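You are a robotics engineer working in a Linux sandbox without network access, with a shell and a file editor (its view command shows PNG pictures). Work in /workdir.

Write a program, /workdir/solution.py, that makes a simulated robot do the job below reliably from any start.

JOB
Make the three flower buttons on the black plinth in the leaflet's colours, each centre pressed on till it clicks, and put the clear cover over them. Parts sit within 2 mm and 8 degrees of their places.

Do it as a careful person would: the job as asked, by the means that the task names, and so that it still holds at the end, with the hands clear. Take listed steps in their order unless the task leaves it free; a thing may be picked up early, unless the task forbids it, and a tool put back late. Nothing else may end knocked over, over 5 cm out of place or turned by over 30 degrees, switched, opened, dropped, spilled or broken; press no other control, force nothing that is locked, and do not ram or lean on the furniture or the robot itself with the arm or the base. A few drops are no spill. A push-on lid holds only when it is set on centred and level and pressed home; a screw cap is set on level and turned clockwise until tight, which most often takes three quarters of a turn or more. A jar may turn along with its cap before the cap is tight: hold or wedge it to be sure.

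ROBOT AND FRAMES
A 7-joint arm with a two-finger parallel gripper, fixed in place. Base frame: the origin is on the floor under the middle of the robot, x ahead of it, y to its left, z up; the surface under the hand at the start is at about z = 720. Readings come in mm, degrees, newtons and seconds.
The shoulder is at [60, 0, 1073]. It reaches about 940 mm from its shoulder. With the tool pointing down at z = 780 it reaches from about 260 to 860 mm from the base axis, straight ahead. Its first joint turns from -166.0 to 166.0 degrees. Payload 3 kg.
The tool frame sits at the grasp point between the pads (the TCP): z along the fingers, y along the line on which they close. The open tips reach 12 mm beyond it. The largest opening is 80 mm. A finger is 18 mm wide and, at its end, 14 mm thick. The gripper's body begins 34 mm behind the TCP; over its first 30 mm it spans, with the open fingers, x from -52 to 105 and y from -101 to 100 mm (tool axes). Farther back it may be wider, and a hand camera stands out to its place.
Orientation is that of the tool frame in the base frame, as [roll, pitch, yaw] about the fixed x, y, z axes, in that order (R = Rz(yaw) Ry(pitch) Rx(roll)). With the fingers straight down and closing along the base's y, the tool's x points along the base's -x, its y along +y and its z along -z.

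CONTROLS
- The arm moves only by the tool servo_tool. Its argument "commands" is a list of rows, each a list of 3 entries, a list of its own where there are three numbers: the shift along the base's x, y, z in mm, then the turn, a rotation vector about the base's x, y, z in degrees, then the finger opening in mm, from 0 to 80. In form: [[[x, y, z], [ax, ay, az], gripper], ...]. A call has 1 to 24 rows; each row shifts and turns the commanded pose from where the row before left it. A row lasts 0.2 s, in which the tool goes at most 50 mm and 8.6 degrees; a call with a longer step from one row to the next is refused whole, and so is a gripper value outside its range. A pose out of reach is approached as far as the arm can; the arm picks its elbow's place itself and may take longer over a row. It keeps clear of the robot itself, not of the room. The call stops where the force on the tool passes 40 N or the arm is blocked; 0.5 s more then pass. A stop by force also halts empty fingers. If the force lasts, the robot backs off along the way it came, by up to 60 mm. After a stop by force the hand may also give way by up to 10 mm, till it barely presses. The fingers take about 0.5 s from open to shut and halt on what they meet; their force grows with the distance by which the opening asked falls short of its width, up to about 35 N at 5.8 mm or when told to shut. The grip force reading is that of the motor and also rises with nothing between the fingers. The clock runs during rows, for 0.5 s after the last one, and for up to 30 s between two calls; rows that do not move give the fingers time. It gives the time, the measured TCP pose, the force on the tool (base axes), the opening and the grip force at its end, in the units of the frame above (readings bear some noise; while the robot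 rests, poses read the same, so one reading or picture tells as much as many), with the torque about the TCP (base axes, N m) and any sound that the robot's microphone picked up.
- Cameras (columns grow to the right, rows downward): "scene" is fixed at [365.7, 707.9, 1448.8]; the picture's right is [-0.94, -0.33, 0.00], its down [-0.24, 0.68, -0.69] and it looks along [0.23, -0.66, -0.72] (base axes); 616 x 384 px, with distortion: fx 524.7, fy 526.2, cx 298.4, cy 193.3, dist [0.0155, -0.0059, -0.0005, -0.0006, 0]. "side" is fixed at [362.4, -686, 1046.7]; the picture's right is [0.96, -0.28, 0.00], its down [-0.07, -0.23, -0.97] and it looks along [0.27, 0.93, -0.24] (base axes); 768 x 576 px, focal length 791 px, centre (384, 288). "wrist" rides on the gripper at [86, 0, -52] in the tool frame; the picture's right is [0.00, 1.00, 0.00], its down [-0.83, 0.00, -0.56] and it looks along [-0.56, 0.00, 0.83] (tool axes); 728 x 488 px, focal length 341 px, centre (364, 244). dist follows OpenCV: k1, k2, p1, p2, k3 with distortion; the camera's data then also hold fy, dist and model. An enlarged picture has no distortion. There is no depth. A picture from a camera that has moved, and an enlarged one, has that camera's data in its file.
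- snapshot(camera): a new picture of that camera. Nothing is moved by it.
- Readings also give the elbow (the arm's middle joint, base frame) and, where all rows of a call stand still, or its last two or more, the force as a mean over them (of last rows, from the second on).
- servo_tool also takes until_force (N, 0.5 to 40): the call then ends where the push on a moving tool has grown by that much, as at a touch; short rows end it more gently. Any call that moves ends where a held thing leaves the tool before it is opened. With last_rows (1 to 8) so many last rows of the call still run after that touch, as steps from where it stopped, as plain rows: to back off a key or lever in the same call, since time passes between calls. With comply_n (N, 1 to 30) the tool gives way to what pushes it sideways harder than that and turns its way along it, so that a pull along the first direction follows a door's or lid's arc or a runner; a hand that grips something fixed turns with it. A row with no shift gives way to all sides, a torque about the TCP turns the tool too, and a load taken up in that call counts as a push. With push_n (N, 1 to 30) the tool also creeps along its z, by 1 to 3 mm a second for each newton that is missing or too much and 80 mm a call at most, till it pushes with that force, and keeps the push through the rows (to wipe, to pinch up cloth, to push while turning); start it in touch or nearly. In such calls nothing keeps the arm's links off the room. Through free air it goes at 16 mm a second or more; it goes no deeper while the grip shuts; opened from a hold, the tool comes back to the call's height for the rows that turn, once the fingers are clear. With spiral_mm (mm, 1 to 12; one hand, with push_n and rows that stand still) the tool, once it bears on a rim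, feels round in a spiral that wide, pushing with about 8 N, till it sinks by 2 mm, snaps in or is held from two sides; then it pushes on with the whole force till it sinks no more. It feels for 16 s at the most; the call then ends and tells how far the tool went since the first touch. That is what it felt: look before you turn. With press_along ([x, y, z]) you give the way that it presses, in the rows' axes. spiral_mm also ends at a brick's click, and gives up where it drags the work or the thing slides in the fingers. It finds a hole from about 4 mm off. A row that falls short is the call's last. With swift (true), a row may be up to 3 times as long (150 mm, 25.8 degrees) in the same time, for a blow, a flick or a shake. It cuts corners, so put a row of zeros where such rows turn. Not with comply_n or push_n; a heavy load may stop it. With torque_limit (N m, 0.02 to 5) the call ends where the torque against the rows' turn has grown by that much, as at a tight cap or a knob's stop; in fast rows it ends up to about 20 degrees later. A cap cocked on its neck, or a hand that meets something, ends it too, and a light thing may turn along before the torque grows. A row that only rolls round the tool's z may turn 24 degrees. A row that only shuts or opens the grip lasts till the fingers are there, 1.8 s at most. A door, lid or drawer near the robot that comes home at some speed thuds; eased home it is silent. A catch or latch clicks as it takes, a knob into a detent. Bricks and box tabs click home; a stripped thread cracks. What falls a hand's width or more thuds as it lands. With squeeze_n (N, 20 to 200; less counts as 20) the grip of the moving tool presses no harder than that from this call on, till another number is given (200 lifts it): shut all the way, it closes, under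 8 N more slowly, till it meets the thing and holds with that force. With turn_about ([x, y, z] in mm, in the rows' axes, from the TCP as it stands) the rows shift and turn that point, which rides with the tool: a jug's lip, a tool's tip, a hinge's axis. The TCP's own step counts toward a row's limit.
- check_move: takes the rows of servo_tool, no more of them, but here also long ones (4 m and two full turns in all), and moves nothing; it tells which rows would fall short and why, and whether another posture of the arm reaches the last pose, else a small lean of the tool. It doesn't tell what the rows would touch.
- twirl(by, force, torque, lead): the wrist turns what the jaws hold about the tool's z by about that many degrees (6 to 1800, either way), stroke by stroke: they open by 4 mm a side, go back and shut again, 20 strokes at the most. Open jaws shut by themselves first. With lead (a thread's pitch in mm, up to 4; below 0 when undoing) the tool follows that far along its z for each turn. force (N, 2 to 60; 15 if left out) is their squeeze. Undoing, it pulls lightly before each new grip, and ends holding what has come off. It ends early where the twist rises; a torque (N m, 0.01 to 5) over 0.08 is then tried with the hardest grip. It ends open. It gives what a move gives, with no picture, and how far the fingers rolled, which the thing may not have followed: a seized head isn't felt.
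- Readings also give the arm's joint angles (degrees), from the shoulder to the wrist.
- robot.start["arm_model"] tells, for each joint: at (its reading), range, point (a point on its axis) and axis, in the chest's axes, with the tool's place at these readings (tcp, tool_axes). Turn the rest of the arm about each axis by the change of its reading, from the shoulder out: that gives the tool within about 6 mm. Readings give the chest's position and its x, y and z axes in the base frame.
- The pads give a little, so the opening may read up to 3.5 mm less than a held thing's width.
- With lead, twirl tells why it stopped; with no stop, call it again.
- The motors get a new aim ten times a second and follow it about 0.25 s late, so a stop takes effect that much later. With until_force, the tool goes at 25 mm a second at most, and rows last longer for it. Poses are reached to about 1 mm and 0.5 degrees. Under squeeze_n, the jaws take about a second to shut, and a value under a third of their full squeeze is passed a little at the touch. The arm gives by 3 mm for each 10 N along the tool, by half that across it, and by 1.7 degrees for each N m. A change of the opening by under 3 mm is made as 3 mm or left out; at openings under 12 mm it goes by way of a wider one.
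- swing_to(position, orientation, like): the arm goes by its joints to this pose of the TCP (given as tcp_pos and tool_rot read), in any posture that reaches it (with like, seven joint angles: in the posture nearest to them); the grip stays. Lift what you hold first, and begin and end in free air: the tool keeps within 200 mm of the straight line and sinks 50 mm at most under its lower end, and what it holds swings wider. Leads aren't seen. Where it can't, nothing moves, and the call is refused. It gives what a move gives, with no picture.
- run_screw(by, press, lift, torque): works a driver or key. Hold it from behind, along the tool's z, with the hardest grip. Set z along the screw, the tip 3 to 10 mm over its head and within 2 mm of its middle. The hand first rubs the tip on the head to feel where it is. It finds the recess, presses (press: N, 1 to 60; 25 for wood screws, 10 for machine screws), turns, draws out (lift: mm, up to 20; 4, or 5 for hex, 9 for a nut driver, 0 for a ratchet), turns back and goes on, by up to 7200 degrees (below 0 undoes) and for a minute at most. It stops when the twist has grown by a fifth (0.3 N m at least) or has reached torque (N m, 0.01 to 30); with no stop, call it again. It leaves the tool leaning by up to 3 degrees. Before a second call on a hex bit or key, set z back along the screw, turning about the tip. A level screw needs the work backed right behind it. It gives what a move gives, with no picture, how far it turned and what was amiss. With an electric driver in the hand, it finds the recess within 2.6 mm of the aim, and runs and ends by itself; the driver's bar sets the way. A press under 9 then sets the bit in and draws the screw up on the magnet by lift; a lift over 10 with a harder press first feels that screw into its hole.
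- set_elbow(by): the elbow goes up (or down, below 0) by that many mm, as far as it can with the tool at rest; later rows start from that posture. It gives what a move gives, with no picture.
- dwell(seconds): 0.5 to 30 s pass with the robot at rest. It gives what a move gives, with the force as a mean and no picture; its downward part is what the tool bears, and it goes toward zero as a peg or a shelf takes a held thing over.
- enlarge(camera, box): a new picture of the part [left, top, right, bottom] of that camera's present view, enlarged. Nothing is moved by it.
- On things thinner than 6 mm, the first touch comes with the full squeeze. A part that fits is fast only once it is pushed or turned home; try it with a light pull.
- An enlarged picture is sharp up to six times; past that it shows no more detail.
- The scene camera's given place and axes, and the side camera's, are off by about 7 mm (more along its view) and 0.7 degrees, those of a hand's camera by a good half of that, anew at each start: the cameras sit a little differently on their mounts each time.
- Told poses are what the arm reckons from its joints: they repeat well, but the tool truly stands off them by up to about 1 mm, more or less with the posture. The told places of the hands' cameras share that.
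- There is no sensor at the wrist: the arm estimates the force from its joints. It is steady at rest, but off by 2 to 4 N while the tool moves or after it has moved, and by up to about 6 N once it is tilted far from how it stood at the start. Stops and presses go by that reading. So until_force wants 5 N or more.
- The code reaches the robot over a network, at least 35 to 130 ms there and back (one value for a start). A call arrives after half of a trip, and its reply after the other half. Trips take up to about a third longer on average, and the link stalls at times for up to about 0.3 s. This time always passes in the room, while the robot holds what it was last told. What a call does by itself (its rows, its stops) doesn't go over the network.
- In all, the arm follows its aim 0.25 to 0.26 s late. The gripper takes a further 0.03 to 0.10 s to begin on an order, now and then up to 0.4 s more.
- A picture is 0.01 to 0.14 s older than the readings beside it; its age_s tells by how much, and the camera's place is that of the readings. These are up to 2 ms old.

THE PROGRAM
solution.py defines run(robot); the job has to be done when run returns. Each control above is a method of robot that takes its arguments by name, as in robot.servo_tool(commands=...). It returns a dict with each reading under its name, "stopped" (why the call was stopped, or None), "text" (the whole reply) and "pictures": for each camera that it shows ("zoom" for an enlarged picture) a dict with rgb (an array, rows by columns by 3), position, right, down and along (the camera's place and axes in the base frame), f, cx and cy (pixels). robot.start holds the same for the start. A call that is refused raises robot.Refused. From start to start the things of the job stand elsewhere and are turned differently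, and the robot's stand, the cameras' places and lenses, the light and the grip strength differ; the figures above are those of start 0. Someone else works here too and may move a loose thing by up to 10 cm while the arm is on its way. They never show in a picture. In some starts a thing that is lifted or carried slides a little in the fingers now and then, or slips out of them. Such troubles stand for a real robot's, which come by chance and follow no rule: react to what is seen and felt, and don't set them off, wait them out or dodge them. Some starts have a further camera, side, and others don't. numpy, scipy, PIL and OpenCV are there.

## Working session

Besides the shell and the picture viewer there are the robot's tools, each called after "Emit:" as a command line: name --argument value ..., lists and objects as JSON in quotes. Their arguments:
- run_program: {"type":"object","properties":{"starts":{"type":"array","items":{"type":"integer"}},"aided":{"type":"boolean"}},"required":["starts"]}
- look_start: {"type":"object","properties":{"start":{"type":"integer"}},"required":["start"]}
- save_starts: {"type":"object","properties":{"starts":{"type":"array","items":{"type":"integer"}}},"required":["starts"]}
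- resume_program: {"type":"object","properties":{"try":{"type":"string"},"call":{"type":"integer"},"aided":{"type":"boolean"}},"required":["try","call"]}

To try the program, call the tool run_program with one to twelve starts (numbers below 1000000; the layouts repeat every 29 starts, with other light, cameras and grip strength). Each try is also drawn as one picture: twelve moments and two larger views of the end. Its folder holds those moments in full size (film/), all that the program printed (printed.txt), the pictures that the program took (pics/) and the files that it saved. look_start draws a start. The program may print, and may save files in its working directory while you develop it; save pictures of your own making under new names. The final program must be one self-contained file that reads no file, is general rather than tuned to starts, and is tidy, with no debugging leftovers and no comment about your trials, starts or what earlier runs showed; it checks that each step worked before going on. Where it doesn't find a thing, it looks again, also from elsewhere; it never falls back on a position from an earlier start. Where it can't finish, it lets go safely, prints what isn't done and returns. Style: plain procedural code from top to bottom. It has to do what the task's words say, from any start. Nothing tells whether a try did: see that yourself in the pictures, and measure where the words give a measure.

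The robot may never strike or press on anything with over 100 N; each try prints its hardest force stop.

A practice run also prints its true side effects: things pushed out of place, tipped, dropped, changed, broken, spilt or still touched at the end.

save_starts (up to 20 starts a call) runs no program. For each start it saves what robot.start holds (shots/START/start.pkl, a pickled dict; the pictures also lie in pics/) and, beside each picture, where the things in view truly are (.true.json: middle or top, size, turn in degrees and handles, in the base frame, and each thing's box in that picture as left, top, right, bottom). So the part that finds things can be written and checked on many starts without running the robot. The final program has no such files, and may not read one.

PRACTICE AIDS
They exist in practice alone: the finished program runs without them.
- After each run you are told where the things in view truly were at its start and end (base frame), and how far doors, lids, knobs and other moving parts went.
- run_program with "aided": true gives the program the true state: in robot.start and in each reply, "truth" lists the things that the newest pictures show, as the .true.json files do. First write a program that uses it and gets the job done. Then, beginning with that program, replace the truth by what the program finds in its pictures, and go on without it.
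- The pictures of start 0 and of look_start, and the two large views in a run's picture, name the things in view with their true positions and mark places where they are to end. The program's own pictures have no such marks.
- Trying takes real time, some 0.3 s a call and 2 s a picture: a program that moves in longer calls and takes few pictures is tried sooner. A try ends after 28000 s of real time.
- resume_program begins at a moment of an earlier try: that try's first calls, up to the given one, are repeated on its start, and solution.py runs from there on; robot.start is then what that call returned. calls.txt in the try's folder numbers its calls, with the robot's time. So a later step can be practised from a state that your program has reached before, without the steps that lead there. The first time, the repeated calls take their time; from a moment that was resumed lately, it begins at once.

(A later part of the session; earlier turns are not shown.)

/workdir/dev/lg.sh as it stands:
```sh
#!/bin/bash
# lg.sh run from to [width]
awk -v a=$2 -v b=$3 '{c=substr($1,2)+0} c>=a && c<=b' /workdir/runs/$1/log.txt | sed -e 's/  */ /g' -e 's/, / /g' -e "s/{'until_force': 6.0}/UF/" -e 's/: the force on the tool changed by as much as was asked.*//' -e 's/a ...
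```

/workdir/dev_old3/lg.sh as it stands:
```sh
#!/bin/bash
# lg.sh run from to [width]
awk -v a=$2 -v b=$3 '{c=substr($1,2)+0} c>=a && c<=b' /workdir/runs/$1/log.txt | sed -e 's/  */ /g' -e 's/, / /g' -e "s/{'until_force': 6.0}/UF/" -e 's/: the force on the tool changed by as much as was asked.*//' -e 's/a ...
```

```bash
cd /workdir/dev; python3 sm.py 038
```

```text
038_start70 L12 done 13 cpu 85 t616 snaps5 OK13 y3 | 23:pick-back 26:INSP-back 40:surv 186:ins-small 225:ins-small 317:pop 318:place-centre 331:S+ 341:pop 342:FINISH+ 382:FLOWER- 399:S+ 411:FINISH+
038_start71 L13 done 13 cpu 88 t617 snaps3 OK13 y2 | 131:ins-large 143:ins-large 152:STOP 222:ins-small 350:FLOWER- 363:S+ 371:FINISH- 385:S+ 385:FINISH+ 401:draw 405:pick-cover
038_start72 L14 done 13 cpu 61 t472 snaps3 OK13 y1 | 298:draw 302:pick-cover 304:INSP-cover 318:surv 322:draw 326:pick-cover
038_start73 L15 done 13 cpu 76 t609 snaps4 OK13 y2 | 137:ins-large 146:ins-large 161:STOP 227:ins-small 239:ins-small 320:pop 321:place-centre 335:S+ 351:FINISH+ 413:SLIP 415:place-cover 428:S+
038_start74 L16 done 13 cpu 53 t572 snaps3 OK13 y1 | 55:ins-back 69:ins-back 99:ins-back 109:ins-back 120:STOP 287:ins-centre 324:ins-centre 368:ins-centre 378:ins-centre
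038_start75 L17 done 13 cpu 48 t432 snaps3 OK13 y1 | 207:ins-small
038_start76 L18 done 13 cpu 48 t444 snaps3 OK13 y1 | 314:draw 318:pick-cover
038_start77 L19 done 13 cpu 47 t458 snaps3 OK13 y1 | 305:draw 309:pick-cover
038_start78 L20 done 13 cpu 46 t433 snaps3 OK13 y1 | 
038_start79 L21 done 13 cpu 94 t622 snaps3 OK13 y2 | 46:SLIP 48:place-back 61:S+ 78:TURN 92:S+ 100:SLIP 102:place-back 115:S+ 378:draw 382:pick-cover
038_start80 L22 done 13 cpu 51 t481 snaps3 OK13 y1 | 113:ins-large 123:ins-large 155:ins-large 168:ins-large 177:STOP
038_start81 L23 done 13 cpu 47 t433 snaps3 OK13 y1 | 309:draw 313:pick-cover
```

```bash
cd /workdir/dev; ./lg.sh 038_start70 303 345 200; echo; ./lg.sh 038_start73 308 322 200
```

```text
[303 408s] s3 g0 [737.0 -99.8 734.1] [-179.9 0.1 117.3] F [-0.3 1.1 4.3] o 13.7 J [-9 52 1 91 -2 37 55]
[303 408s] PICK centre None [ 0.43 0. 13.98] yaw 120.0 tilt 180.0
[304 410s] s3 g0 [736.6 -99.6 744.6] [-179.8 0.1 117.3] F [-1.1 -0.7 0.3] o 13.7 J [-9 51 1 92 -2 38 55]
[305 411s] s3 g0 [736.5 -99.7 796.0] [-179.8 0.0 117.3] F [0.7 -1.1 0.3] o 13.4 J [-9 45 1 94 -1 41 55]
[306 414s] s14 g0 [654.3 123.9 795.3] [179.6 0.2 -165.8] F [-1.3 -1.4 0.5] o 13.4 J [-6 36 18 113 -19 33 10]
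[307 414s] see_plinth seats 0.71 [654.35 124.39 747.14] yaw -85.4 tilt 0.0 | tool [ 0.14 -0.11 48.04] yaw -80.4 tilt 179.5 pic 307
[307 414s] turns {0: -4 1: -2 2: 0}
[308 414s] see_seat post 0.93 [655.24 124.39 750.14] yaw -85.4 tilt 0.0 | tool [-0.73 -0.28 45.04] yaw -80.4 tilt 179.5 pic 308
[309 414s] see_held bare centre 0.50 [-1.69 -0.03 13.89] yaw 120.0 tilt 180.0 | tool [-1.69 -0.03 13.89] yaw 120.0 tilt 180.0 pic 309
[309 414s] HELD centre [-1.69 -0.03 13.89] yaw 120.0 tilt 180.0
[310 416s] s2 g0 [653.5 123.8 777.6] [-179.8 -0.1 -165.3] F [-1.0 -0.8 0.9] o 13.4 J [-5 38 16 113 -20 32 11]
[311 418s] s7 UF g0 [653.7 123.7 770.9] [-179.8 -0.1 -165.3] F [-1.1 -1.0 2.2] o 13.4 J [-5 39 16 112 -20 31 11]
[311 418s] INSERT centre True off [ 0.09 -0.35 0.87] F [-1.1 -1. 2.2]
[312 419s] s1 g0 [653.9 123.8 770.7] [-179.7 0.0 -165.3] F [-1.9 -1.0 5.2] o 13.4 J [-5 39 16 112 -20 31 11]
[313 420s] s1 g0 [654.2 123.7 770.5] [-179.7 0.0 -165.3] F [-2.9 -1.1 7.4] o 13.4 J [-5 40 16 112 -20 31 11]
[314 420s] s1 g0 [654.3 123.8 769.7] [-179.7 0.0 -165.3] F [-1.9 -0.6 7.3] o 13.4 J [-5 40 16 112 -21 31 11] !! heard: snap
[315 421s] s1 g0 [654.3 123.8 769.7] [-179.6 0.1 -165.3] F [-1.8 -2.5 11.5] o 13.4 J [-5 40 16 112 -21 31 11]
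[316 422s] s1 g0 [654.3 123.8 769.6] [-179.6 0.2 -165.3] F [-4.0 -2.1 14.8] o 13.4 J [-5 40 16 112 -21 31 11]
[317 424s] s3 g22 [654.2 123.9 769.5] [-179.7 0.1 -165.3] F [-2.0 -0.7 1.4] o 22.3 J [-5 40 16 112 -21 31 11] !! heard: pop
[318 426s] s6 g22 [653.3 123.4 794.6] [-179.7 0.1 -165.3] F [0.2 -2.9 0.5] o 22.3 J [-6 36 17 114 -19 33 10]
[318 426s] PLACE centre None 1 False
[319 429s] s12 g80 [639.2 143.6 922.7] [179.7 -0.2 130.6] F [-0.4 0.1 0.6] o 79.7 J [4 19 10 117 -4 44 66]
[321 433s] s17 g80 [639.0 104.5 921.8] [179.9 -0.1 -129.2] F [-0.2 1.2 0.8] o 79.7 J [-11 19 22 118 -10 44 -34]
[323 437s] s17 g80 [676.8 111.3 922.4] [-179.9 0.2 -29.1] F [-1.0 -0.2 2.3] o 79.7 J [-25 29 38 109 -23 50 -126]
[325 448s] s24 g80 [667.8 108.8 848.1] [179.9 0.0 152.6] F [-0.9 -2.2 1.4] o 79.7 J [5 30 5 112 -4 38 40]
[326 450s] s6 g80 [665.7 108.5 838.0] [180.0 -0.2 130.7] F [-0.8 -2.0 0.5] o 79.7 J [9 30 1 113 -1 37 60]
[328 454s] s17 g80 [667.7 139.4 840.2] [-179.9 -0.1 -129.3] F [-1.9 -1.3 0.7] o 79.7 J [-5 33 19 110 -17 39 -27]
[330 458s] s17 g80 [636.6 134.3 838.3] [180.0 0.5 -29.2] F [-1.7 0.1 0.4] o 79.7 J [-25 35 39 116 -33 40 -116]
[331 458s] looks_right centre 0.66 [653.41 124.2 757.93] yaw 5.5 tilt 0.2 | tool [19.23 0.49 80.28] yaw 125.3 tilt 179.6 pic 327
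[331 458s] looks_right centre 0.69 [653.48 124.16 757.93] yaw 5.5 tilt 0.2 | tool [20.78 1.78 82.34] yaw -134.7 tilt 179.6 pic 329
[331 458s] looks_right centre 0.75 [654.15 124.12 757.93] yaw 5.5 tilt 0.3 | tool [20.66 1.18 79.78] yaw -34.7 tilt 179.4 pic 331
[331 458s] NOTE SEARCH+ centre [653.51 124.22 757.92] yaw 5.5 tilt 0.0 TRUE [([652.0 124.0 763.0] -145.0 0)]
[331 458s] plan centre [653.51 124.22 757.92] yaw 5.5 tilt 0.0 [7.5 0. 0. ] gap 9.8 reach 191.9 clutter 0.0
[332 467s] s22 g22 [653.9 124.9 802.6] [180.0 -0.3 -167.0] F [-0.7 0.2 0.5] o 22.3 J [2 34 10 114 -10 33 6]
[333 467s] grasp centre 0.68 [653.44 124.19 758.18] yaw 5.4 tilt 0.0 | tool [ 0.25 -0.76 43.95] yaw -172.4 tilt 179.6 pic 333
[334 470s] s10 UF g22 [653.1 123.4 770.8] [179.9 -0.2 -161.6] F [0.4 -0.6 -0.2] o 22.3 J [1 38 10 113 -12 30 2]
[335 471s] s3 g0 [653.1 123.4 770.8] [179.9 -0.2 -161.6] F [0.3 -0.6 -0.2] o 13.4 J [1 38 10 113 -12 30 2]
[335 471s] PICK centre None [-0.72 -0. 12.78] yaw -172.5 tilt 180.0
[336 472s] s1 g0 [653.3 123.4 770.6] [179.9 -0.1 -161.6] F [-0.2 -0.3 2.4] o 13.4 J [1 38 10 113 -12 30 2]
[337 473s] s1 g0 [653.5 123.5 770.4] [179.9 -0.1 -161.6] F [-1.5 -0.6 6.2] o 13.4 J [1 38 10 113 -12 30 2]
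[338 474s] s1 g0 [653.9 123.5 769.3] [-180.0 -0.1 -161.7] F [-2.0 -0.3 6.9] o 13.4 J [1 39 10 112 -12 30 2] !! heard: snap
[339 474s] s1 g0 [653.9 123.5 769.3] [-179.9 0.0 -161.7] F [-0.9 -1.1 10.2] o 13.4 J [2 39 10 113 -12 30 2]
[340 475s] s1 g0 [653.9 123.5 769.2] [-179.9 0.0 -161.7] F [-4.4 -2.3 13.7] o 13.4 J [2 39 10 112 -12 30 2]
[341 477s] s3 g22 [653.8 123.5 769.3] [-179.9 0.0 -161.7] F [-0.8 0.4 0.3] o 22.6 J [2 38 10 113 -12 30 2] !! heard: pop
[342 478s] s4 g22 [653.6 123.8 795.2] [-179.9 0.0 -161.7] F [-0.8 -0.5 0.2] o 22.6 J [1 35 11 114 -12 32 1]
[342 478s] NOTE FINISH+ centre
[343 480s] s6 g80 [708.1 74.7 835.3] [-179.9 -0.1 -173.8] F [-1.7 -0.5 0.6] o 79.7 J [-1 36 8 103 -8 41 5]
[344 480s] see_plinth seats 0.90 [653.33 124.47 747.16] yaw -85.9 tilt 0.0 | tool [49.08 55.3 88.08] yaw -87.9 tilt 179.9 pic 344
[344 480s] turns {0: -4 1: -4 2: -1}
[345 480s] sits_right large 0.99 [657.24 69.28 751.8 ] yaw -86.6 tilt 2.0 | tool [51.2 0. 83.5] yaw -87.2 tilt 177.9 pic 345

[308 394s] see_plinth seats 0.84 [707.61 -8.21 747.49] yaw -93.5 tilt 0.0 | tool [ 0.89 -0.2 47.37] yaw -85.0 tilt 179.5 pic 308
[308 394s] turns {0: 1 1: -1 2: 2}
[309 394s] see_seat post 0.89 [707.74 -8.06 750.49] yaw -93.5 tilt 0.0 | tool [ 0.75 -0.03 44.38] yaw -85.0 tilt 179.5 pic 309
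[310 394s] see_held bare centre 0.81 [-0.47 -0.03 12.31] yaw 165.0 tilt 180.0 | tool [-0.47 -0.03 12.31] yaw 165.0 tilt 180.0 pic 310
[310 394s] HELD centre [-0.47 -0.03 12.31] yaw 165.0 tilt 180.0
[311 396s] s2 g0 [707.2 -7.9 776.6] [180.0 0.3 -178.5] F [1.2 0.2 -4.1] o 14.2 J [-10 42 10 103 -11 35 5]
[312 398s] s7 UF g0 [707.7 -7.9 769.4] [-179.9 -0.2 -178.5] F [0.7 0.7 -3.6] o 14.2 J [-10 44 9 102 -11 35 5]
[312 398s] INSERT centre True off [0.39 0.12 0.6 ] F [ 0.7 0.7 -3.6]
[313 399s] s1 g0 [707.5 -8.0 769.3] [-179.9 -0.1 -178.5] F [1.8 1.2 -0.7] o 14.2 J [-10 44 9 103 -12 35 5]
[314 399s] s1 g0 [707.8 -8.0 769.2] [-179.9 -0.1 -178.5] F [1.4 1.4 1.1] o 14.2 J [-10 44 9 102 -12 35 5]
[315 400s] s1 g0 [708.0 -7.9 768.1] [-179.9 0.0 -178.5] F [0.3 1.2 2.9] o 14.2 J [-10 44 9 102 -12 35 5] !! heard: snap
[316 401s] s1 g0 [708.1 -7.9 768.1] [-179.9 0.0 -178.5] F [-0.6 1.1 4.6] o 14.2 J [-10 44 9 102 -12 35 5]
[317 402s] s1 g0 [708.3 -7.9 768.1] [-179.9 0.0 -178.5] F [-1.5 1.1 6.9] o 14.2 J [-10 44 9 102 -12 35 5]
[318 402s] s1 g0 [708.5 -7.9 767.6] [-179.9 0.1 -178.5] F [-2.5 1.2 9.5] o 14.2 J [-10 44 9 102 -12 35 5]
[319 403s] s1 g0 [708.6 -7.8 767.3] [-179.9 0.0 -178.5] F [-5.0 1.2 13.1] o 14.2 J [-10 44 9 102 -11 35 5]
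[320 405s] s3 g22 [709.1 -7.9 767.4] [180.0 0.0 -178.5] F [0.0 1.8 -2.7] o 22.2 J [-10 44 9 102 -11 35 5] !! heard: pop
[321 407s] s6 g22 [707.0 -7.9 790.1] [-179.9 -0.5 -178.5] F [-0.3 0.0 -3.6] o 22.2 J [-10 41 10 103 -11 37 5]
[321 407s] PLACE centre None 1 False
[322 408s] s1 g22 [707.1 -8.1 794.2] [-179.9 -0.5 -178.5] F [-1.7 -0.5 -4.1] o 22.2 J [-10 41 10 103 -11 37 4]
```

```bash
cd /workdir/dev; cat debug.py
```

```text
# ======== development logging
import time as _time, sys as _sys
np.set_printoptions(precision=2, suppress=True, linewidth=200)
_log = {"calls": 0, "ims": [], "t": 0}
def _show(p): return None if p is None else '%s yaw %.1f tilt %.1f' % (p[:3, 3], bearing(p[:3, 0]), np.degrees(np.arccos(np.clip(p[2, 2], -1, 1))))
def _say(*a):
    with open("log.txt", "a") as f: print('[%d %.0fs]' % (_log["calls"], _log["t"]), *a, file=f)
class _Spy:
    def __init__(s, r): s._r = r; s.start = r.start; s.Refused = r.Refused
    def __getattr__(s, n):
        def f(**k):
            out = getattr(s._r, n)(**k); _log["calls"] += 1; _log["t"] = out.get("t", _log["t"]) if isinstance(out, dict) else _log["t"]
            if isinstance(out, dict) and out.get("truth"): _log.setdefault("truths", []).append((_log["calls"], out["truth"]))
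            if n == "servo_tool":
                lines = [l for l in out["text"].split("\n") if l.split(":")[0] not in ("t","tcp_pos","tool_rot","ft_force","moment","opening","finger_force","joint angles","elbow","chest position","chest axes","mean force") and not l.startswith("joints allow")]
                _say('   servo', len(k["commands"]), {a: b for a, b in k.items() if a != "commands"} or '', 'g%.0f' % k["commands"][-1][2], out["tcp_pos"], out["tool_rot"], 'F', out["ft_force"], 'o', out["opening"], 'J', [round(j) for j in out["joint angles"]], *['!! ' + l for l in lines])
            if n in ("swing_to", "check_move", "set_elbow"): _say('   ' + n, out.get("tcp_pos"), out.get("joint angles"), out["text"][:100] if n == "check_move" else out["stopped"])
            return out
        return f
def _wrap(name, after):
    inner = globals()[name]
    def f(*a, **k):
        out = inner(*a, **k); after(out, *a, **k); return out
    globals()[name] = f
def _caller():
    for depth in range(3, 8):
        who = _sys._getframe(depth).f_code.co_name
        if who[0] != "<" and who not in ("f", "seated_fit"): return who
def _drawn(who, score, views, kind, pose):
    _say('agree', who, kind, '%.2f' % score, _show(pose), '| tool', _show(inverse(views[-1]["tool"]) @ pose), 'pic', views[-1].get("n"))
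    _log.setdefault("fits", []).append((who, kind, score, pose, [v.get("n") for v in views]))
    im = views[-1]["rgb"].copy()
    for u in visible_outline(views[-1], kind, pose)[1]: cv2.circle(im, tuple(np.round(u * 16).astype(int).tolist()), 26, (0, 255, 0), -1, cv2.LINE_AA, 4)
    im = cv2.resize(im, (485, 325), interpolation=cv2.INTER_AREA)
    cv2.putText(im, '%d %s %s %.2f' % (_log["calls"], who, kind, score), (3, 34), 0, 0.5, (255, 255, 0), 1)
    cv2.imwrite('fit_%04d_%d_%s_%s.jpg' % (_log["calls"], len(_log["ims"]), who, kind.replace(" ", "")), im[:, :, ::-1]); _log["ims"].append(0)
def _agreed(out, views, kind, pose):
    who = _caller()
    if views and who in ("see_plinth", "check_plinth", "draw_nearer") and len(views) == 1: _drawn(who, out, views, kind, pose)
def _fitted(out, views, kind, *a):
    who = _caller()
    if views and who in ("see_held", "sits_right", "looks_right", "grasp", "see_seat"): _drawn(who, out[0], views, kind, out[1])
def _viewed(out, picture):
    out["n"] = _log["calls"]
    _log.setdefault("views", {})[_log["calls"]] = {**{k: out[k] for k in ("told", "pose", "f", "middle", "tool", "opening", "load")}, "built": list(state["built"])}
def _surveyed(out, *a):
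    _say('SURVEY plinth', _show(state.get("plinth")), state["plinth checked"], [(t["kind"][0] + (t["colour"] or "")[:1], *np.round(t["pose"][:2, 3]).astype(int).tolist()) for t in state["things"]])
    im = np.hstack([state["colours"].astype(np.uint8), np.uint8(state["clutter"][..., None] * [255, 255, 255])])
    for t in state["things"] + [{"kind": "plinth", "colour": "", "pose": state["plinth"]}]:
        c = np.int32(t["pose"][:2, 3] - state["corner"]).tolist(); cv2.circle(im, c, 24, (0, 255, 0), 1); cv2.putText(im, t["kind"] + (t["colour"] or ""), (c[0] + 24, c[1]), 0, 0.4, (255, 255, 0), 1)
    cv2.imwrite('map_%04d.jpg' % _log["calls"], im[:, :, ::-1])
def _planned(out, t):
    if out is None: return _say('plan', t["kind"], None)
    tool, opening = grasp_pose(t, *out), sum(GRIPS[t["kind"]][:2])
    _say('plan', t["kind"], _show(t["pose"]), np.array(out), 'gap %.1f reach %.1f clutter %.1f' % (clearance(tool, opening, t["pose"]), spare_reach(tool), clutter_cost(tool, opening, t)))
def _truth(kind, colour, near):
    r = state["robot"]._r
    if not r.start.get("truth"): return
    T = r.snapshot(camera="scene").get("truth", []) + r.snapshot(camera="wrist").get("truth", [])
    key = {"back": "button back", "centre": "button centre", "cover": "cover"}.get(kind, str(colour) + " petal")
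    T = sorted((t for t in T if key in t["name"]), key=lambda t: np.linalg.norm(np.array(t["centre"]) - near))
    return [(t["centre"], t.get("yaw"), t.get("tilt")) for t in T[:1]]
_note = note
def note(reply):
    had = holding(); out = _note(reply)
    if had and not holding(): _say('NOTE LOST', steps_left()[:1], state["dropped"])
    return out
_wrap("agreement", _agreed)
_wrap("best_fit", _fitted)
_wrap("hand_view", _viewed)
_wrap("survey", _surveyed)
_wrap("plan_grasp", _planned)
_wrap("rim_shading", lambda out, *a: _say('shading', out))
_wrap("label_side", lambda out, *a: _say('label %.2f' % out))
_wrap("solve_mount", lambda out, v, m: _say('mount', difference(np.eye(4), out[0]), 'score %.2f' % out[1]))
_wrap("pick", lambda out, t, *a: _say('PICK', t["kind"], t.get("colour"), _show(out)))
_wrap("see_held", lambda out, k, h: _say('HELD', k, _show(out)))
_wrap("see_plinth", lambda out: state["turns"] and _say('turns', {k: round(v) for k, v in state["turns"].items()}))
_wrap("search", lambda out, t: _say('NOTE SEARCH%s' % '-+'[bool(out)], t["kind"], _show(t["pose"]), 'TRUE', _truth(t["kind"], t["colour"], t["pose"][:3, 3])))
_wrap("leave", lambda out, t, p: _say('NOTE LEAVE', t["kind"], _show(t["pose"]), 'TRUE', _truth(t["kind"], t["colour"], t["pose"][:3, 3])))
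_wrap("turn_over", lambda out, t, v: _say('NOTE TURN', t["kind"], _show(t["pose"])))
_wrap("drag_clear", lambda out, t: _say('NOTE DRAG', t["kind"], _show(t["pose"]), 'TRUE', _truth(t["kind"], t["colour"], t["pose"][:3, 3])))
_wrap("uncover", lambda out: _say('NOTE UNCOVER'))
_wrap("finish_on_seat", lambda out, t, *a: _say('NOTE FINISH%s' % '-+'[bool(out)], t["kind"]))
_wrap("flower_right", lambda out, s: out or _say('NOTE FLOWER-', s))
_wrap("inspect", lambda out, t: out or _say('NOTE INSP-' + t["kind"]))
_wrap("insert", lambda out, k, g, h, f: _say('INSERT', k, out, 'off', (state["tool"] @ h)[:3, 3] - g[:3, 3], 'F', state["force"]))
_wrap("place", lambda out, t, h, s: _say('PLACE', t["kind"], t.get("colour"), s, out))
_run = run
def run(robot):
    import pickle
    try:
        spy = _Spy(robot); _run(spy)
        if robot.start.get("truth"): _log["end"] = spy.snapshot(camera="scene").get("truth", []) + spy.snapshot(camera="wrist").get("truth", [])
    finally:
        _say('END done', len(state.get("built", [])), 'cpu %.0f' % _time.process_time())
        pickle.dump({"views": _log.get("views"), "truths": _log.get("truths"), "fits": _log.get("fits"), "end": _log.get("end"), **{k: state.get(k) for k in ("mount", "leaflet", "camera", "middle", "plinth", "table tint")}}, open("log.pkl", "wb"))
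```

```bash
cd /workdir/dev; cat > q1.py <<'E'
import glob,re,sys,numpy as np
for d in sorted(sum((glob.glob('/workdir/runs/%s*'%p) for p in sys.argv[1:]),[])):
    L=open(d+'/log.txt').read().split('\n'); rows=[]
    for l in L:
        m=re.match(r'\[(\d+) \d+s\] +servo (\d+) .*?g(\d+) \[(.*?)\] \[(.*?)\] F \[(.*?)\] o ([\d.]+) J \[(.*?)\](.*)',l)
        if m: rows.append((int(m[1]),int(m[3]),np.array(eval(m[4])),np.array(eval(m[5])),np.array(eval(m[6])),float(m[7]),m[9]))
    for i,r in enumerate(rows):
        if 'snap' in r[6]:
            j=i
            while rows[j+1][1]==0: j+=1
            a,b=rows[j],rows[j+1]; yaw=np.radians(a[3][2]); y=np.array([np.sin(yaw),-np.cos(yaw)]); x=np.array([np.cos(yaw),np.sin(yaw)])
            F=a[4]-b[4]
            print(d[-11:],r[0],'POP' if 'pop' in b[6] else '   ','n',j-i,'dz %.1f'%(a[2][2]-r[2][2]),'z %.1f'%a[2][2],'Fx %.1f Fy %.1f Fz %.1f'%(F[:2]@x,F[:2]@y,F[2]),'o',a[5],'rel',np.round([(b[2]-a[2])[:2]@x,(b[2]-a[2])[:2]@y,(b[2]-a[2])[2]],1),'rp',a[3][:2])
E
python3 q1.py 037 038 036_start64
```

```text
036_start64 272     n 1 dz 0.0 z 769.2 Fx 0.7 Fy -1.4 Fz 9.7 o 14.1 rel [-0.1 -0.2  0.1] rp [179.8   0.2]
036_start64 304     n 1 dz 0.0 z 769.6 Fx 4.7 Fy -0.6 Fz 11.3 o 13.8 rel [ 0.4 -0.   0.1] rp [180.    0.3]
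036_start64 330 POP n 1 dz -0.6 z 769.4 Fx 2.3 Fy -0.3 Fz 8.4 o 13.4 rel [-0.3  0.1  0. ] rp [-180.     0.2]
037_start58 238     n 5 dz -0.7 z 770.0 Fx 3.9 Fy -0.3 Fz 14.6 o 13.9 rel [0.3 0.1 0.2] rp [-179.7   10. ]
037_start58 296     n 2 dz -0.1 z 768.3 Fx 2.6 Fy -1.5 Fz 18.9 o 13.7 rel [ 0.1 -0.1  0.1] rp [179.8   0.3]
037_start58 330     n 2 dz 0.0 z 768.5 Fx 1.5 Fy 1.6 Fz 12.5 o 13.9 rel [ 0.2 -0.2  0.2] rp [-1.798e+02 -1.000e-01]
037_start60 243     n 2 dz -0.1 z 770.5 Fx 0.9 Fy -1.4 Fz 15.3 o 13.2 rel [ 0.2 -0.1  0.1] rp [180.    5.3]
037_start60 276     n 2 dz -0.1 z 769.6 Fx 2.7 Fy -2.1 Fz 13.1 o 14.0 rel [-0.2 -0.4 -0.5] rp [1.8e+02 1.0e-01]
037_start60 304     n 2 dz 0.0 z 769.6 Fx 3.0 Fy 0.3 Fz 11.5 o 13.8 rel [0.3 0.1 0.2] rp [179.9   0.3]
037_start61 394     n 3 dz -0.2 z 769.6 Fx 1.8 Fy -0.4 Fz 15.6 o 14.0 rel [0.2 0.  0.2] rp [180.    0.4]
037_start61 424     n 3 dz -0.2 z 769.7 Fx 0.7 Fy -0.2 Fz 14.1 o 13.6 rel [0.1 0.  0.3] rp [179.9   0.6]
037_start61 463     n 3 dz -0.2 z 768.3 Fx 2.4 Fy 1.0 Fz 14.2 o 13.9 rel [-0.   0.1  0.1] rp [-179.7    0.2]
037_start64 242     n 2 dz -0.1 z 769.4 Fx 2.0 Fy -0.4 Fz 13.9 o 14.1 rel [ 0.1 -0.   0.2] rp [179.9   0. ]
037_start64 271 POP n 2 dz -0.2 z 769.3 Fx 3.1 Fy -0.5 Fz 12.7 o 13.4 rel [ 0.1 -0.1  0.1] rp [-180.     0.2]
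037_start64 296     n 2 dz 0.0 z 771.3 Fx 1.7 Fy -0.4 Fz 13.6 o 13.4 rel [0.2 0.  0.1] rp [-180.     0.3]
037_start64 325     n 2 dz -0.1 z 769.3 Fx 2.1 Fy 0.1 Fz 12.8 o 13.8 rel [0.  0.1 0.1] rp [-179.9    0.3]
037_start67 239     n 1 dz -0.1 z 769.0 Fx 3.0 Fy 0.1 Fz 13.6 o 14.2 rel [-0.   0.1  0.2] rp [179.9   0.3]
037_start67 266     n 3 dz -0.2 z 769.2 Fx 2.0 Fy 0.7 Fz 16.1 o 13.9 rel [0.1 0.  0.2] rp [180.    0.2]
037_start67 300     n 2 dz -0.2 z 768.6 Fx 3.6 Fy -0.9 Fz 15.9 o 14.1 rel [ 0.2 -0.   0.3] rp [-1.799e+02  1.000e-01]
038_start70 287     n 3 dz -0.1 z 769.4 Fx 1.3 Fy -0.9 Fz 12.9 o 13.9 rel [ 0.2 -0.1  0.1] rp [179.8   0.2]
038_start70 314 POP n 2 dz -0.1 z 769.6 Fx 2.3 Fy -0.8 Fz 13.4 o 13.4 rel [ 0.1  0.1 -0.1] rp [-179.6    0.2]
038_start70 338 POP n 2 dz -0.1 z 769.2 Fx 4.3 Fy -1.4 Fz 13.4 o 13.4 rel [0.1 0.  0.1] rp [-179.9    0. ]
038_start70 369     n 3 dz -0.1 z 770.2 Fx 3.6 Fy -0.6 Fz 17.2 o 13.9 rel [-0.2  0.1  0. ] rp [179.9   0.2]
038_start70 407     n 2 dz 0.0 z 769.5 Fx 5.2 Fy -0.5 Fz 13.2 o 13.7 rel [ 0.1 -0.1  0. ] rp [-1.8e+02 -1.0e-01]
038_start71 283     n 2 dz -0.1 z 768.9 Fx 7.1 Fy 0.8 Fz 14.2 o 14.2 rel [0.3 0.1 0.4] rp [-1.8e+02 -1.0e-01]
038_start71 313     n 2 dz -0.2 z 769.5 Fx 4.8 Fy 0.8 Fz 14.6 o 13.9 rel [-0.7  0.1 -0.6] rp [179.9   0.2]
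038_start71 344     n 1 dz 0.0 z 769.4 Fx 2.0 Fy 0.3 Fz 10.5 o 14.1 rel [ 0.1 -0.1  0.1] rp [-180.     5.6]
038_start72 224     n 2 dz -0.2 z 768.4 Fx 4.3 Fy 0.0 Fz 14.5 o 14.3 rel [ 0.2 -0.1  0.2] rp [-1.8e+02 -1.0e-01]
038_start72 251     n 1 dz -0.1 z 769.1 Fx 4.0 Fy 0.2 Fz 12.8 o 14.0 rel [ 0.3 -0.   0.2] rp [180.   0.]
038_start72 278     n 2 dz -0.1 z 769.0 Fx 1.3 Fy -1.4 Fz 13.0 o 14.3 rel [0.1 0.  0.1] rp [-180.     0.3]
038_start73 288     n 4 dz -0.4 z 769.1 Fx 2.3 Fy -0.2 Fz 16.5 o 14.2 rel [0.  0.  0.3] rp [-179.7    0.7]
038_start73 315 POP n 4 dz -0.8 z 767.3 Fx 5.0 Fy -0.5 Fz 15.8 o 14.2 rel [-0.5 -0.1  0.1] rp [-179.9    0. ]
038_start73 344     n 5 dz -1.0 z 769.1 Fx 2.2 Fy 0.6 Fz 17.8 o 14.2 rel [-0.6  0.1 -0.6] rp [-179.8    0.6]
038_start73 385     n 3 dz -0.4 z 768.4 Fx 1.1 Fy 0.9 Fz 14.3 o 14.2 rel [-0.4 -0.2 -0.4] rp [179.9   0.3]
038_start74 296     n 4 dz 0.0 z 769.7 Fx 6.4 Fy 0.7 Fz 18.2 o 13.9 rel [ 0.3 -0.   0.4] rp [179.8   0.3]
038_start74 342     n 0 dz 0.0 z 769.1 Fx 6.7 Fy -1.1 Fz 15.7 o 13.9 rel [-0.6  0.3  0.6] rp [-180.     0.4]
038_start74 391     n 1 dz -0.1 z 768.7 Fx 5.0 Fy -0.2 Fz 13.0 o 13.9 rel [ 0.5 -0.   0.2] rp [1.8e+02 1.0e-01]
038_start75 242     n 2 dz -0.1 z 769.4 Fx -0.6 Fy -0.1 Fz 12.2 o 14.1 rel [-0.   0.1  0.2] rp [-179.9    0.3]
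038_start75 271     n 3 dz 0.0 z 768.3 Fx 3.0 Fy -0.7 Fz 18.3 o 14.1 rel [ 0.1 -0.2  0.2] rp [179.8   0.3]
038_start75 298     n 2 dz -0.1 z 769.3 Fx 1.6 Fy -0.5 Fz 13.5 o 14.1 rel [0.1 0.  0.2] rp [179.9   0.4]
038_start76 233     n 4 dz 0.1 z 768.9 Fx 5.3 Fy 0.9 Fz 16.2 o 13.9 rel [-0.2 -0.  -0.2] rp [179.5   0.4]
038_start76 261     n 2 dz -0.1 z 768.8 Fx 1.4 Fy 0.6 Fz 15.5 o 13.7 rel [0.2 0.  0.2] rp [179.9   0.2]
038_start76 293     n 3 dz -0.2 z 767.8 Fx -0.5 Fy 0.1 Fz 14.3 o 14.2 rel [0.  0.  0.3] rp [179.7   0.3]
038_start77 231     n 1 dz 0.0 z 768.5 Fx 2.3 Fy -0.3 Fz 13.6 o 13.9 rel [-0.1  0.1  0.1] rp [179.9   0.2]
038_start77 256     n 2 dz -0.1 z 769.0 Fx 2.4 Fy -0.1 Fz 15.0 o 13.7 rel [0.1 0.  0.1] rp [-1.799e+02 -1.000e-01]
038_start77 284     n 3 dz -0.1 z 769.7 Fx 2.4 Fy -1.5 Fz 17.9 o 13.7 rel [0.1 0.  0.2] rp [180.    0.3]
038_start78 241     n 2 dz -0.1 z 769.9 Fx 2.9 Fy 0.2 Fz 14.2 o 14.1 rel [0.3 0.  0.1] rp [1.8e+02 1.0e-01]
038_start78 271     n 3 dz -0.3 z 768.8 Fx 2.6 Fy -0.1 Fz 14.7 o 14.2 rel [0.2 0.1 0.2] rp [-1.796e+02  1.000e-01]
038_start78 303     n 2 dz -0.1 z 769.2 Fx 0.1 Fy 0.0 Fz 14.7 o 14.1 rel [0.1 0.1 0.2] rp [-179.9    0.4]
038_start79 304     n 2 dz -0.1 z 769.5 Fx 2.4 Fy 0.3 Fz 13.5 o 13.9 rel [0.1 0.1 0.2] rp [-179.9    0. ]
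038_start79 330     n 3 dz -0.3 z 768.8 Fx 3.2 Fy -0.3 Fz 13.8 o 14.2 rel [0.2 0.2 0.3] rp [-179.9    0. ]
038_start79 358     n 2 dz -0.4 z 768.2 Fx 1.4 Fy -0.2 Fz 13.5 o 14.2 rel [ 0.1 -0.2  0.2] rp [180.    0.2]
038_start80 259     n 3 dz -0.2 z 769.5 Fx 4.1 Fy 1.7 Fz 16.0 o 13.4 rel [0.4 0.  0.3] rp [-1.799e+02 -1.000e-01]
038_start80 284     n 4 dz -0.5 z 769.9 Fx 3.4 Fy -0.9 Fz 15.9 o 13.9 rel [-0.1  0.5 -0.5] rp [-180.     5.1]
038_start80 311     n 3 dz -0.3 z 768.6 Fx 2.0 Fy -1.4 Fz 13.4 o 14.1 rel [0.2 0.2 0.2] rp [-1.797e+02  1.000e-01]
038_start81 230     n 5 dz -0.4 z 768.7 Fx 1.0 Fy -1.6 Fz 13.5 o 14.0 rel [ 0.1 -0.1  0.2] rp [180.    0.4]
038_start81 263     n 2 dz -0.1 z 769.4 Fx 1.4 Fy 0.5 Fz 15.4 o 14.3 rel [0.1 0.  0.2] rp [-179.8    0.3]
038_start81 288     n 3 dz -0.4 z 768.1 Fx 0.8 Fy 0.8 Fz 13.5 o 14.0 rel [-0.   0.1  0.1] rp [-179.9    0. ]
```

```bash
cd /workdir/runs/038_start70; sed -n 308,320p calls.txt | cut -c1-220; cd ../038_start73; sed -n 316,323p calls.txt | cut -c1-200; cd /workdir/dev; cat build.sh
```

```text
308 415.0 s enlarge
309 415.2 s enlarge
310 416.2 s servo_tool
311 418.2 s servo_tool
312 419.0 s servo_tool
313 419.8 s servo_tool
314 420.5 s servo_tool
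315 421.3 s servo_tool
316 422.1 s servo_tool
317 423.9 s servo_tool
318 425.7 s servo_tool
319 428.7 s servo_tool
320 428.8 s enlarge
316 400.9 s servo_tool
317 401.6 s servo_tool
318 402.4 s servo_tool
319 403.1 s servo_tool
320 405.0 s servo_tool
321 406.7 s servo_tool
322 407.5 s servo_tool
323 410.5 s servo_tool
#!/bin/bash
cd /workdir/dev
case $1 in
 aided) cat p1_*.py p2_*.py p3_*.py aided.py p5_*.py debug.py > ../solution.py;;
 debug) cat p[1-5]_*.py debug.py > ../solution.py;;
 final) cat p[1-5]_*.py > ../solution.py;;
esac
[ -n "$2" ] && cat $2 >> ../solution.py
python3 -m py_compile ../solution.py && wc -l ../solution.py
```

```bash
cd /workdir; cat > solution.py <<'E'
def run(robot):
    def s(rows,**k):
        r=robot.servo_tool(commands=rows,**k); print(r['t'],r['tcp_pos'],r['ft_force'],r['moment'],r['opening'],r['finger_force'],[l for l in r['text'].split('\n') if l.startswith('heard')],r['stopped']); return r
    Z=[0,0,0]
    print(robot.start['ft_force'])
    s([[Z,Z,0]]*3)
    for i in range(3): s([[[0,0,1.5],Z,0]])
    s([[Z,Z,0]]*3)
    s([[Z,Z,22]]*3)
    s([[[0,0,10],Z,22]]*2)
E
```

```text
(no output)
```

Emit:
resume_program --try "038_start70" --call 316 --aided true

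```text
start 70: the program ran to its end; ended at 429 s after 7 calls; force stops 0; side effects: none; picture: runs/039_start70/film.png
truly, at the start (base frame, mm): sample plinth middle [652.0, 124.0, 733.0], turned -86.0 degrees; button back middle [527.0, -23.0, 730.0], turned -112.0 degrees; large orange petal ring middle [653.0, 389.0, 742.0], turned -91.0 degrees; small white petal ring middle [728.0, 318.0, 742.0], turned -60.0 degrees; button back middle [798.0, -12.0, 730.0], turned 161.0 degrees; large pink petal ring middle [729.0, 388.0, 742.0], turned -74.0 degrees; small yellow petal ring middle [578.0, 320.0, 742.0], turned -43.0 degrees; button back middle [576.0, 101.0, 730.0], turned 71.0 degrees; large green petal ring middle [579.0, 390.0, 742.0], turned -57.0 degrees; small red petal ring middle [653.0, 320.0, 742.0], turned -26.0 degrees; clear cover middle [765.0, 112.0, 737.0], turned -97.0 degrees; button centre middle [736.0, -98.0, 725.0], turned 137.0 degrees; button centre middle [497.0, 122.0, 725.0], turned -173.0 degrees; button centre middle [506.0, 18.0, 725.0], turned -169.0 degrees
truly, at the end (base frame, mm): sample plinth middle [653.0, 124.0, 733.0], turned -86.0 degrees; button back middle [649.0, 179.0, 751.0], turned -101.0 degrees; large orange petal ring middle [648.0, 178.0, 751.0], turned -89.0 degrees; small white petal ring middle [650.0, 179.0, 754.0], turned 21.0 degrees; button back middle [657.0, 69.0, 751.0], turned 161.0 degrees; large pink petal ring middle [653.0, 124.0, 751.0], turned -16.0 degrees; small yellow petal ring middle [653.0, 124.0, 754.0], turned 22.0 degrees; button back middle [652.0, 124.0, 751.0], turned 66.0 degrees; large green petal ring middle [658.0, 69.0, 751.0], turned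 -15.0 degrees; small red petal ring middle [657.0, 69.0, 754.0], turned 22.0 degrees; clear cover middle [765.0, 112.0, 737.0], turned -97.0 degrees; button centre middle [652.0, 124.0, 763.0], turned -145.0 degrees; button centre middle [497.0, 122.0, 725.0], turned -173.0 degrees; button centre middle [649.0, 179.0, 761.0], turned -162.0 degrees; parts rail middle [665.0, -45.0, 729.0], turned 0.0 degrees; peg board middle [653.0, 356.0, 733.0], turned -91.0 degrees
[-4.0, -2.1, 14.8]
423.2 [654.2, 123.9, 769.4] [-3.8, -2.0, 15.2] [0.0, -0.06, 0.04] 13.2 40.8 [] None
424.0 [654.2, 123.9, 769.4] [-3.5, -0.8, 11.8] [0.01, -0.06, 0.06] 13.2 41.1 [] None
424.8 [654.2, 123.9, 769.4] [-2.5, -0.5, 9.4] [0.01, -0.09, 0.04] 13.2 40.6 [] None
425.6 [654.2, 123.9, 769.4] [-0.5, 0.0, 5.2] [0.01, -0.11, 0.06] 13.2 40.8 [] None
426.8 [654.2, 123.9, 769.4] [-0.6, -0.1, 5.2] [0.01, -0.11, 0.06] 13.2 41.1 [] None
428.1 [654.0, 123.3, 769.3] [-0.8, -1.2, 5.1] [0.01, -0.11, 0.12] 22.3 1.0 ['heard: pop'] None
429.1 [652.9, 123.7, 787.0] [-2.5, -1.7, -0.8] [0.04, -0.09, -0.05] 22.3 0.0 [] None
```

```bash
cd /workdir; cat > /tmp/head.py <<'E'
def run(robot):
    def s(rows,**k):
        r=robot.servo_tool(commands=rows,**k); print(r['t'],r['tcp_pos'],r['ft_force'],r['moment'],r['opening'],r['finger_force'],[l for l in r['text'].split('\n') if l.startswith('heard')],r['stopped']); return r
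    def z():
        r=robot.enlarge(camera='wrist',box=[300,190,428,276]); print([(t['name'][:9],t['centre'],t.get('tilt')) for t in r['truth'] if abs(t['centre'][1]-124)<9 and abs(t['centre'][0]-653)<9 and 'plinth' not in t['name']])
    Z=[0,0,0]
E
cat /tmp/head.py - > solution.py <<'E'
    z()
    s([[Z,Z,0]]*3,squeeze_n=20)
    s([[Z,Z,12]]*3)
    z()
    s([[Z,Z,15]]*3)
    z()
    s([[Z,Z,18]]*3)
    s([[Z,Z,22]]*3)
    z()
    s([[[0,0,10],Z,22]]*2)
E
```

```text
(no output)
```

Emit:
resume_program --try "038_start70" --call 316 --aided true

```text
start 70: the program ran to its end; ended at 430 s after 10 calls; force stops 0; side effects: none; picture: runs/040_start70/film.png
truly, at the start (base frame, mm): sample plinth middle [652.0, 124.0, 733.0], turned -86.0 degrees; button back middle [527.0, -23.0, 730.0], turned -112.0 degrees; large orange petal ring middle [653.0, 389.0, 742.0], turned -91.0 degrees; small white petal ring middle [728.0, 318.0, 742.0], turned -60.0 degrees; button back middle [798.0, -12.0, 730.0], turned 161.0 degrees; large pink petal ring middle [729.0, 388.0, 742.0], turned -74.0 degrees; small yellow petal ring middle [578.0, 320.0, 742.0], turned -43.0 degrees; button back middle [576.0, 101.0, 730.0], turned 71.0 degrees; large green petal ring middle [579.0, 390.0, 742.0], turned -57.0 degrees; small red petal ring middle [653.0, 320.0, 742.0], turned -26.0 degrees; clear cover middle [765.0, 112.0, 737.0], turned -97.0 degrees; button centre middle [736.0, -98.0, 725.0], turned 137.0 degrees; button centre middle [497.0, 122.0, 725.0], turned -173.0 degrees; button centre middle [506.0, 18.0, 725.0], turned -169.0 degrees
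truly, at the end (base frame, mm): sample plinth middle [653.0, 124.0, 733.0], turned -86.0 degrees; large orange petal ring middle [648.0, 178.0, 751.0], turned -89.0 degrees; small white petal ring middle [649.0, 179.0, 754.0], turned 21.0 degrees; button back middle [657.0, 70.0, 751.0], turned 161.0 degrees; large pink petal ring middle [654.0, 124.0, 751.0], turned -32.0 degrees; small yellow petal ring middle [654.0, 125.0, 754.0], turned 4.0 degrees; large green petal ring middle [658.0, 69.0, 751.0], turned -15.0 degrees; small red petal ring middle [657.0, 70.0, 754.0], turned 22.0 degrees; clear cover middle [765.0, 112.0, 737.0], turned -97.0 degrees; button centre middle [653.0, 124.0, 761.0], turned -161.0 degrees; button centre middle [497.0, 122.0, 725.0], turned -173.0 degrees; button centre middle [649.0, 179.0, 761.0], turned -162.0 degrees; parts rail middle [665.0, -45.0, 729.0], turned 0.0 degrees; peg board middle [653.0, 356.0, 733.0], turned -91.0 degrees; leaflet middle [939.0, 129.0, 853.0], turned -88.0 degrees; sieve lid middle [700.0, -207.0, 737.0], turned -90.0 degrees
[('large pin', [654.0, 124.0, 751.0], 0), ('small yel', [653.0, 124.0, 754.0], 0), ('button ce', [652.0, 124.0, 761.0], 0)]
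423.4 [654.1, 123.8, 769.4] [-4.4, -1.1, 13.8] [0.01, -0.03, 0.04] 13.7 21.1 [] None
425.0 [654.2, 123.9, 769.4] [-1.1, -0.8, 1.4] [-0.02, -0.05, 0.0] 13.7 21.0 [] None
[('large pin', [654.0, 124.0, 751.0], 0), ('small yel', [653.0, 124.0, 754.0], 0), ('button ce', [652.0, 124.0, 761.0], 0)]
426.7 [654.1, 124.0, 769.5] [-1.9, -0.5, 0.1] [-0.04, -0.01, 0.06] 14.9 0.6 [] None
[('large pin', [654.0, 124.0, 751.0], 0), ('small yel', [654.0, 125.0, 754.0], 0), ('button ce', [653.0, 124.0, 761.0], 0)]
428.0 [654.1, 124.0, 769.5] [-1.8, -0.1, -0.1] [-0.05, -0.01, 0.07] 18.0 0.1 [] None
429.2 [654.1, 124.0, 769.5] [-1.5, -0.2, -0.3] [-0.08, -0.01, 0.02] 21.8 0.0 [] None
[('large pin', [654.0, 124.0, 751.0], 0), ('small yel', [654.0, 125.0, 754.0], 0), ('button ce', [653.0, 124.0, 761.0], 0)]
430.2 [653.8, 123.6, 782.6] [-1.5, -0.6, -0.5] [0.01, -0.1, -0.08] 21.8 0.1 [] None
```

```bash
cd /workdir; sed -i "s/t\['centre'\],t.get('tilt'))/t['centre'][2],t.get('yaw'))/" /tmp/head.py; cat /tmp/head.py - > solution.py <<'E'
    z()
    s([[Z,Z,0]]*3,squeeze_n=20)
    z()
    s([[Z,Z,12]]*3)
    z()
    s([[Z,Z,22]]*3)
    z()
    s([[[0,0,10],Z,22]]*2)
    z()
E
```

```text
(no output)
```

Emit:
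resume_program --try "038_start70" --call 316 --aided true

```text
start 70: the program ran to its end; ended at 428 s after 9 calls; force stops 0; side effects: none; picture: runs/041_start70/film.png
truly, at the start (base frame, mm): sample plinth middle [652.0, 124.0, 733.0], turned -86.0 degrees; button back middle [527.0, -23.0, 730.0], turned -112.0 degrees; large orange petal ring middle [653.0, 389.0, 742.0], turned -91.0 degrees; small white petal ring middle [728.0, 318.0, 742.0], turned -60.0 degrees; button back middle [798.0, -12.0, 730.0], turned 161.0 degrees; large pink petal ring middle [729.0, 388.0, 742.0], turned -74.0 degrees; small yellow petal ring middle [578.0, 320.0, 742.0], turned -43.0 degrees; button back middle [576.0, 101.0, 730.0], turned 71.0 degrees; large green petal ring middle [579.0, 390.0, 742.0], turned -57.0 degrees; small red petal ring middle [653.0, 320.0, 742.0], turned -26.0 degrees; clear cover middle [765.0, 112.0, 737.0], turned -97.0 degrees; button centre middle [736.0, -98.0, 725.0], turned 137.0 degrees; button centre middle [497.0, 122.0, 725.0], turned -173.0 degrees; button centre middle [506.0, 18.0, 725.0], turned -169.0 degrees
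truly, at the end (base frame, mm): sample plinth middle [653.0, 124.0, 733.0], turned -86.0 degrees; large orange petal ring middle [648.0, 178.0, 751.0], turned -89.0 degrees; small white petal ring middle [650.0, 179.0, 754.0], turned 21.0 degrees; button back middle [657.0, 69.0, 751.0], turned 161.0 degrees; large pink petal ring middle [654.0, 124.0, 751.0], turned -17.0 degrees; small yellow petal ring middle [653.0, 124.0, 754.0], turned 21.0 degrees; large green petal ring middle [658.0, 69.0, 751.0], turned -15.0 degrees; small red petal ring middle [657.0, 69.0, 754.0], turned 22.0 degrees; clear cover middle [765.0, 112.0, 737.0], turned -97.0 degrees; button centre middle [653.0, 124.0, 761.0], turned -145.0 degrees; button centre middle [497.0, 122.0, 725.0], turned -173.0 degrees; button centre middle [649.0, 179.0, 761.0], turned -162.0 degrees; parts rail middle [665.0, -45.0, 729.0], turned 0.0 degrees; peg board middle [653.0, 356.0, 733.0], turned -91.0 degrees; leaflet middle [939.0, 129.0, 853.0], turned -88.0 degrees; sieve lid middle [700.0, -207.0, 737.0], turned -90.0 degrees
[('large pin', 751.0, -16.0), ('small yel', 754.0, 22.0), ('button ce', 761.0, -145.0)]
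423.4 [654.1, 123.8, 769.4] [-4.5, -1.0, 13.8] [-0.01, -0.03, 0.05] 13.7 21.1 [] None
[('large pin', 751.0, -16.0), ('small yel', 754.0, 22.0), ('button ce', 761.0, -145.0)]
425.1 [654.2, 123.9, 769.4] [-1.6, -1.2, 1.4] [0.03, -0.11, 0.06] 13.7 21.1 [] None
[('large pin', 751.0, -16.0), ('small yel', 754.0, 22.0), ('button ce', 761.0, -145.0)]
426.6 [654.2, 123.9, 769.4] [-1.5, -1.2, 1.5] [-0.02, -0.06, 0.0] 21.6 0.0 ['heard: pop'] None
[('large pin', 751.0, -17.0), ('small yel', 754.0, 21.0), ('button ce', 761.0, -145.0)]
427.7 [653.9, 123.6, 782.8] [-1.3, -0.2, -0.1] [-0.12, -0.01, 0.02] 21.6 0.0 ['heard: snap'] None
[('large pin', 751.0, -17.0), ('small yel', 754.0, 21.0), ('button ce', 761.0, -145.0)]
```

```bash
cd /workdir; grep -n "PROFILE" dev/p2_vision.py | head -4; cat > /tmp/cyc.py <<'E'
import numpy as np
def run(robot):
    Z=[0,0,0]; S={'heard':[]}
    def s(rows,**k):
        r=robot.servo_tool(commands=rows,**k); S['heard']+=[l[7:] for l in r['text'].split('\n') if l.startswith('heard')]; S['r']=r; return r
    def z():
        r=robot.enlarge(camera='wrist',box=[300,190,428,276]); T={t['name'][:9]:t for t in r['truth'] if abs(t['centre'][1]-124)<9 and abs(t['centre'][0]-653)<9}
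        return T['button ce']['centre'][2],T['button ce']['yaw'],T['large pin']['yaw']
    s([[Z,Z,22]]*3)
    for sq in (200,20):
        out=[]
        for i in range(14):
            a=z(); S['heard']=[]
            p=np.array(S['r']['tcp_pos']); d=np.array([653.8,123.7,769.6+a[0]-761])-p
            s([[(d+[0,0,2.5]).tolist(),[0,0,7 if sq==200 else -7],22],[[0,0,-2.5],Z,22]])
            o=s([[Z,Z,0]]*3,squeeze_n=sq)['opening']
            for k in range(8):
                if s([[[0,0,-1.5],Z,0]])['ft_force'][2]>13: break
            s([[Z,Z,22]]*3); b=z()
            out.append('%.1f:%s%+.0f'%(o,''.join(h[0] for h in S['heard']),b[2]-a[2]))
        print(sq,' '.join(out))
E
cp /tmp/cyc.py solution.py
```

```text
147:    near, far = (POST_PROFILE, SHANK_PROFILE) if eye[2] > -1.0 else (SHANK_PROFILE, POST_PROFILE)
149:    disc = np.vstack([silhouette(revolved(DISC_PROFILE), eye, 72), circle(*DISC_PROFILE[0 if eye[2] > -1.0 else -1], 60)])
191:    return silhouette(revolved(CENTRE_PROFILE), eye, 64)
197:        return np.vstack([bare_centre_outline(eye), circle(CENTRE_PROFILE[0][0], 0.0, 40), circle(SOCKET_RADIUS, 0.0, 30)])
```

Emit:
resume_program --try "038_start70" --call 316 --aided true

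```text
start 70: the program ran to its end; ended at 586 s after 186 calls; force stops 3, the hardest at 40 N; side effects: fl small1 is still touched; picture: runs/042_start70/film.png
truly, at the start (base frame, mm): sample plinth middle [652.0, 124.0, 733.0], turned -86.0 degrees; button back middle [527.0, -23.0, 730.0], turned -112.0 degrees; large orange petal ring middle [653.0, 389.0, 742.0], turned -91.0 degrees; small white petal ring middle [728.0, 318.0, 742.0], turned -60.0 degrees; button back middle [798.0, -12.0, 730.0], turned 161.0 degrees; large pink petal ring middle [729.0, 388.0, 742.0], turned -74.0 degrees; small yellow petal ring middle [578.0, 320.0, 742.0], turned -43.0 degrees; button back middle [576.0, 101.0, 730.0], turned 71.0 degrees; large green petal ring middle [579.0, 390.0, 742.0], turned -57.0 degrees; small red petal ring middle [653.0, 320.0, 742.0], turned -26.0 degrees; clear cover middle [765.0, 112.0, 737.0], turned -97.0 degrees; button centre middle [736.0, -98.0, 725.0], turned 137.0 degrees; button centre middle [497.0, 122.0, 725.0], turned -173.0 degrees; button centre middle [506.0, 18.0, 725.0], turned -169.0 degrees
truly, at the end (base frame, mm): sample plinth middle [653.0, 124.0, 733.0], turned -86.0 degrees; large orange petal ring middle [649.0, 178.0, 751.0], turned -89.0 degrees; small white petal ring middle [650.0, 179.0, 754.0], turned 21.0 degrees; button back middle [657.0, 70.0, 751.0], turned 161.0 degrees; large pink petal ring middle [655.0, 123.0, 751.0], turned 3.0 degrees; small yellow petal ring middle [655.0, 124.0, 754.0], turned 39.0 degrees; large green petal ring middle [658.0, 69.0, 751.0], turned -15.0 degrees; small red petal ring middle [657.0, 70.0, 754.0], turned 22.0 degrees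; clear cover middle [765.0, 112.0, 737.0], turned -97.0 degrees; button centre middle [653.0, 124.0, 763.0], turned -131.0 degrees; button centre middle [497.0, 122.0, 725.0], turned -173.0 degrees; button centre middle [649.0, 179.0, 761.0], turned -162.0 degrees; parts rail middle [665.0, -45.0, 729.0], turned 0.0 degrees; peg board middle [653.0, 356.0, 733.0], turned -91.0 degrees; leaflet middle [939.0, 129.0, 853.0], turned -88.0 degrees; sieve lid middle [700.0, -207.0, 737.0], turned -90.0 degrees
200 13.7:+7 13.7:+5 13.9:+9 13.9:+6 13.9:+6 13.7:+6 13.7:+7 13.7:+11 13.9:s-1 13.7:+6 13.9:+8 13.9:+7 13.9:+10 13.7:p+2
20 14.4:-5 14.4:-5 14.4:-11 14.2:-4 14.2:-6 13.9:s-1 14.4:-6 14.4:-6 14.4:-7 14.4:-6 14.4:-6 13.9:p-7 14.2:+5 14.2:-5
```

```bash
cd /workdir; cat /tmp/head.py - > solution.py <<'E'
    s([[Z,Z,22]]*3)
    z()
    s([[[0,0,10],Z,22]]*2)
    s([[Z,Z,0]]*3)
    z()
    s([[[0,0,-1],Z,0]]*14,until_force=5)
    for i in range(6):
        if s([[[0,0,-1.5],Z,0]])['ft_force'][2]>20: break
    z()
    s([[[0,0,10],Z,0]]*2)
    z()
E
```

```text
(no output)
```

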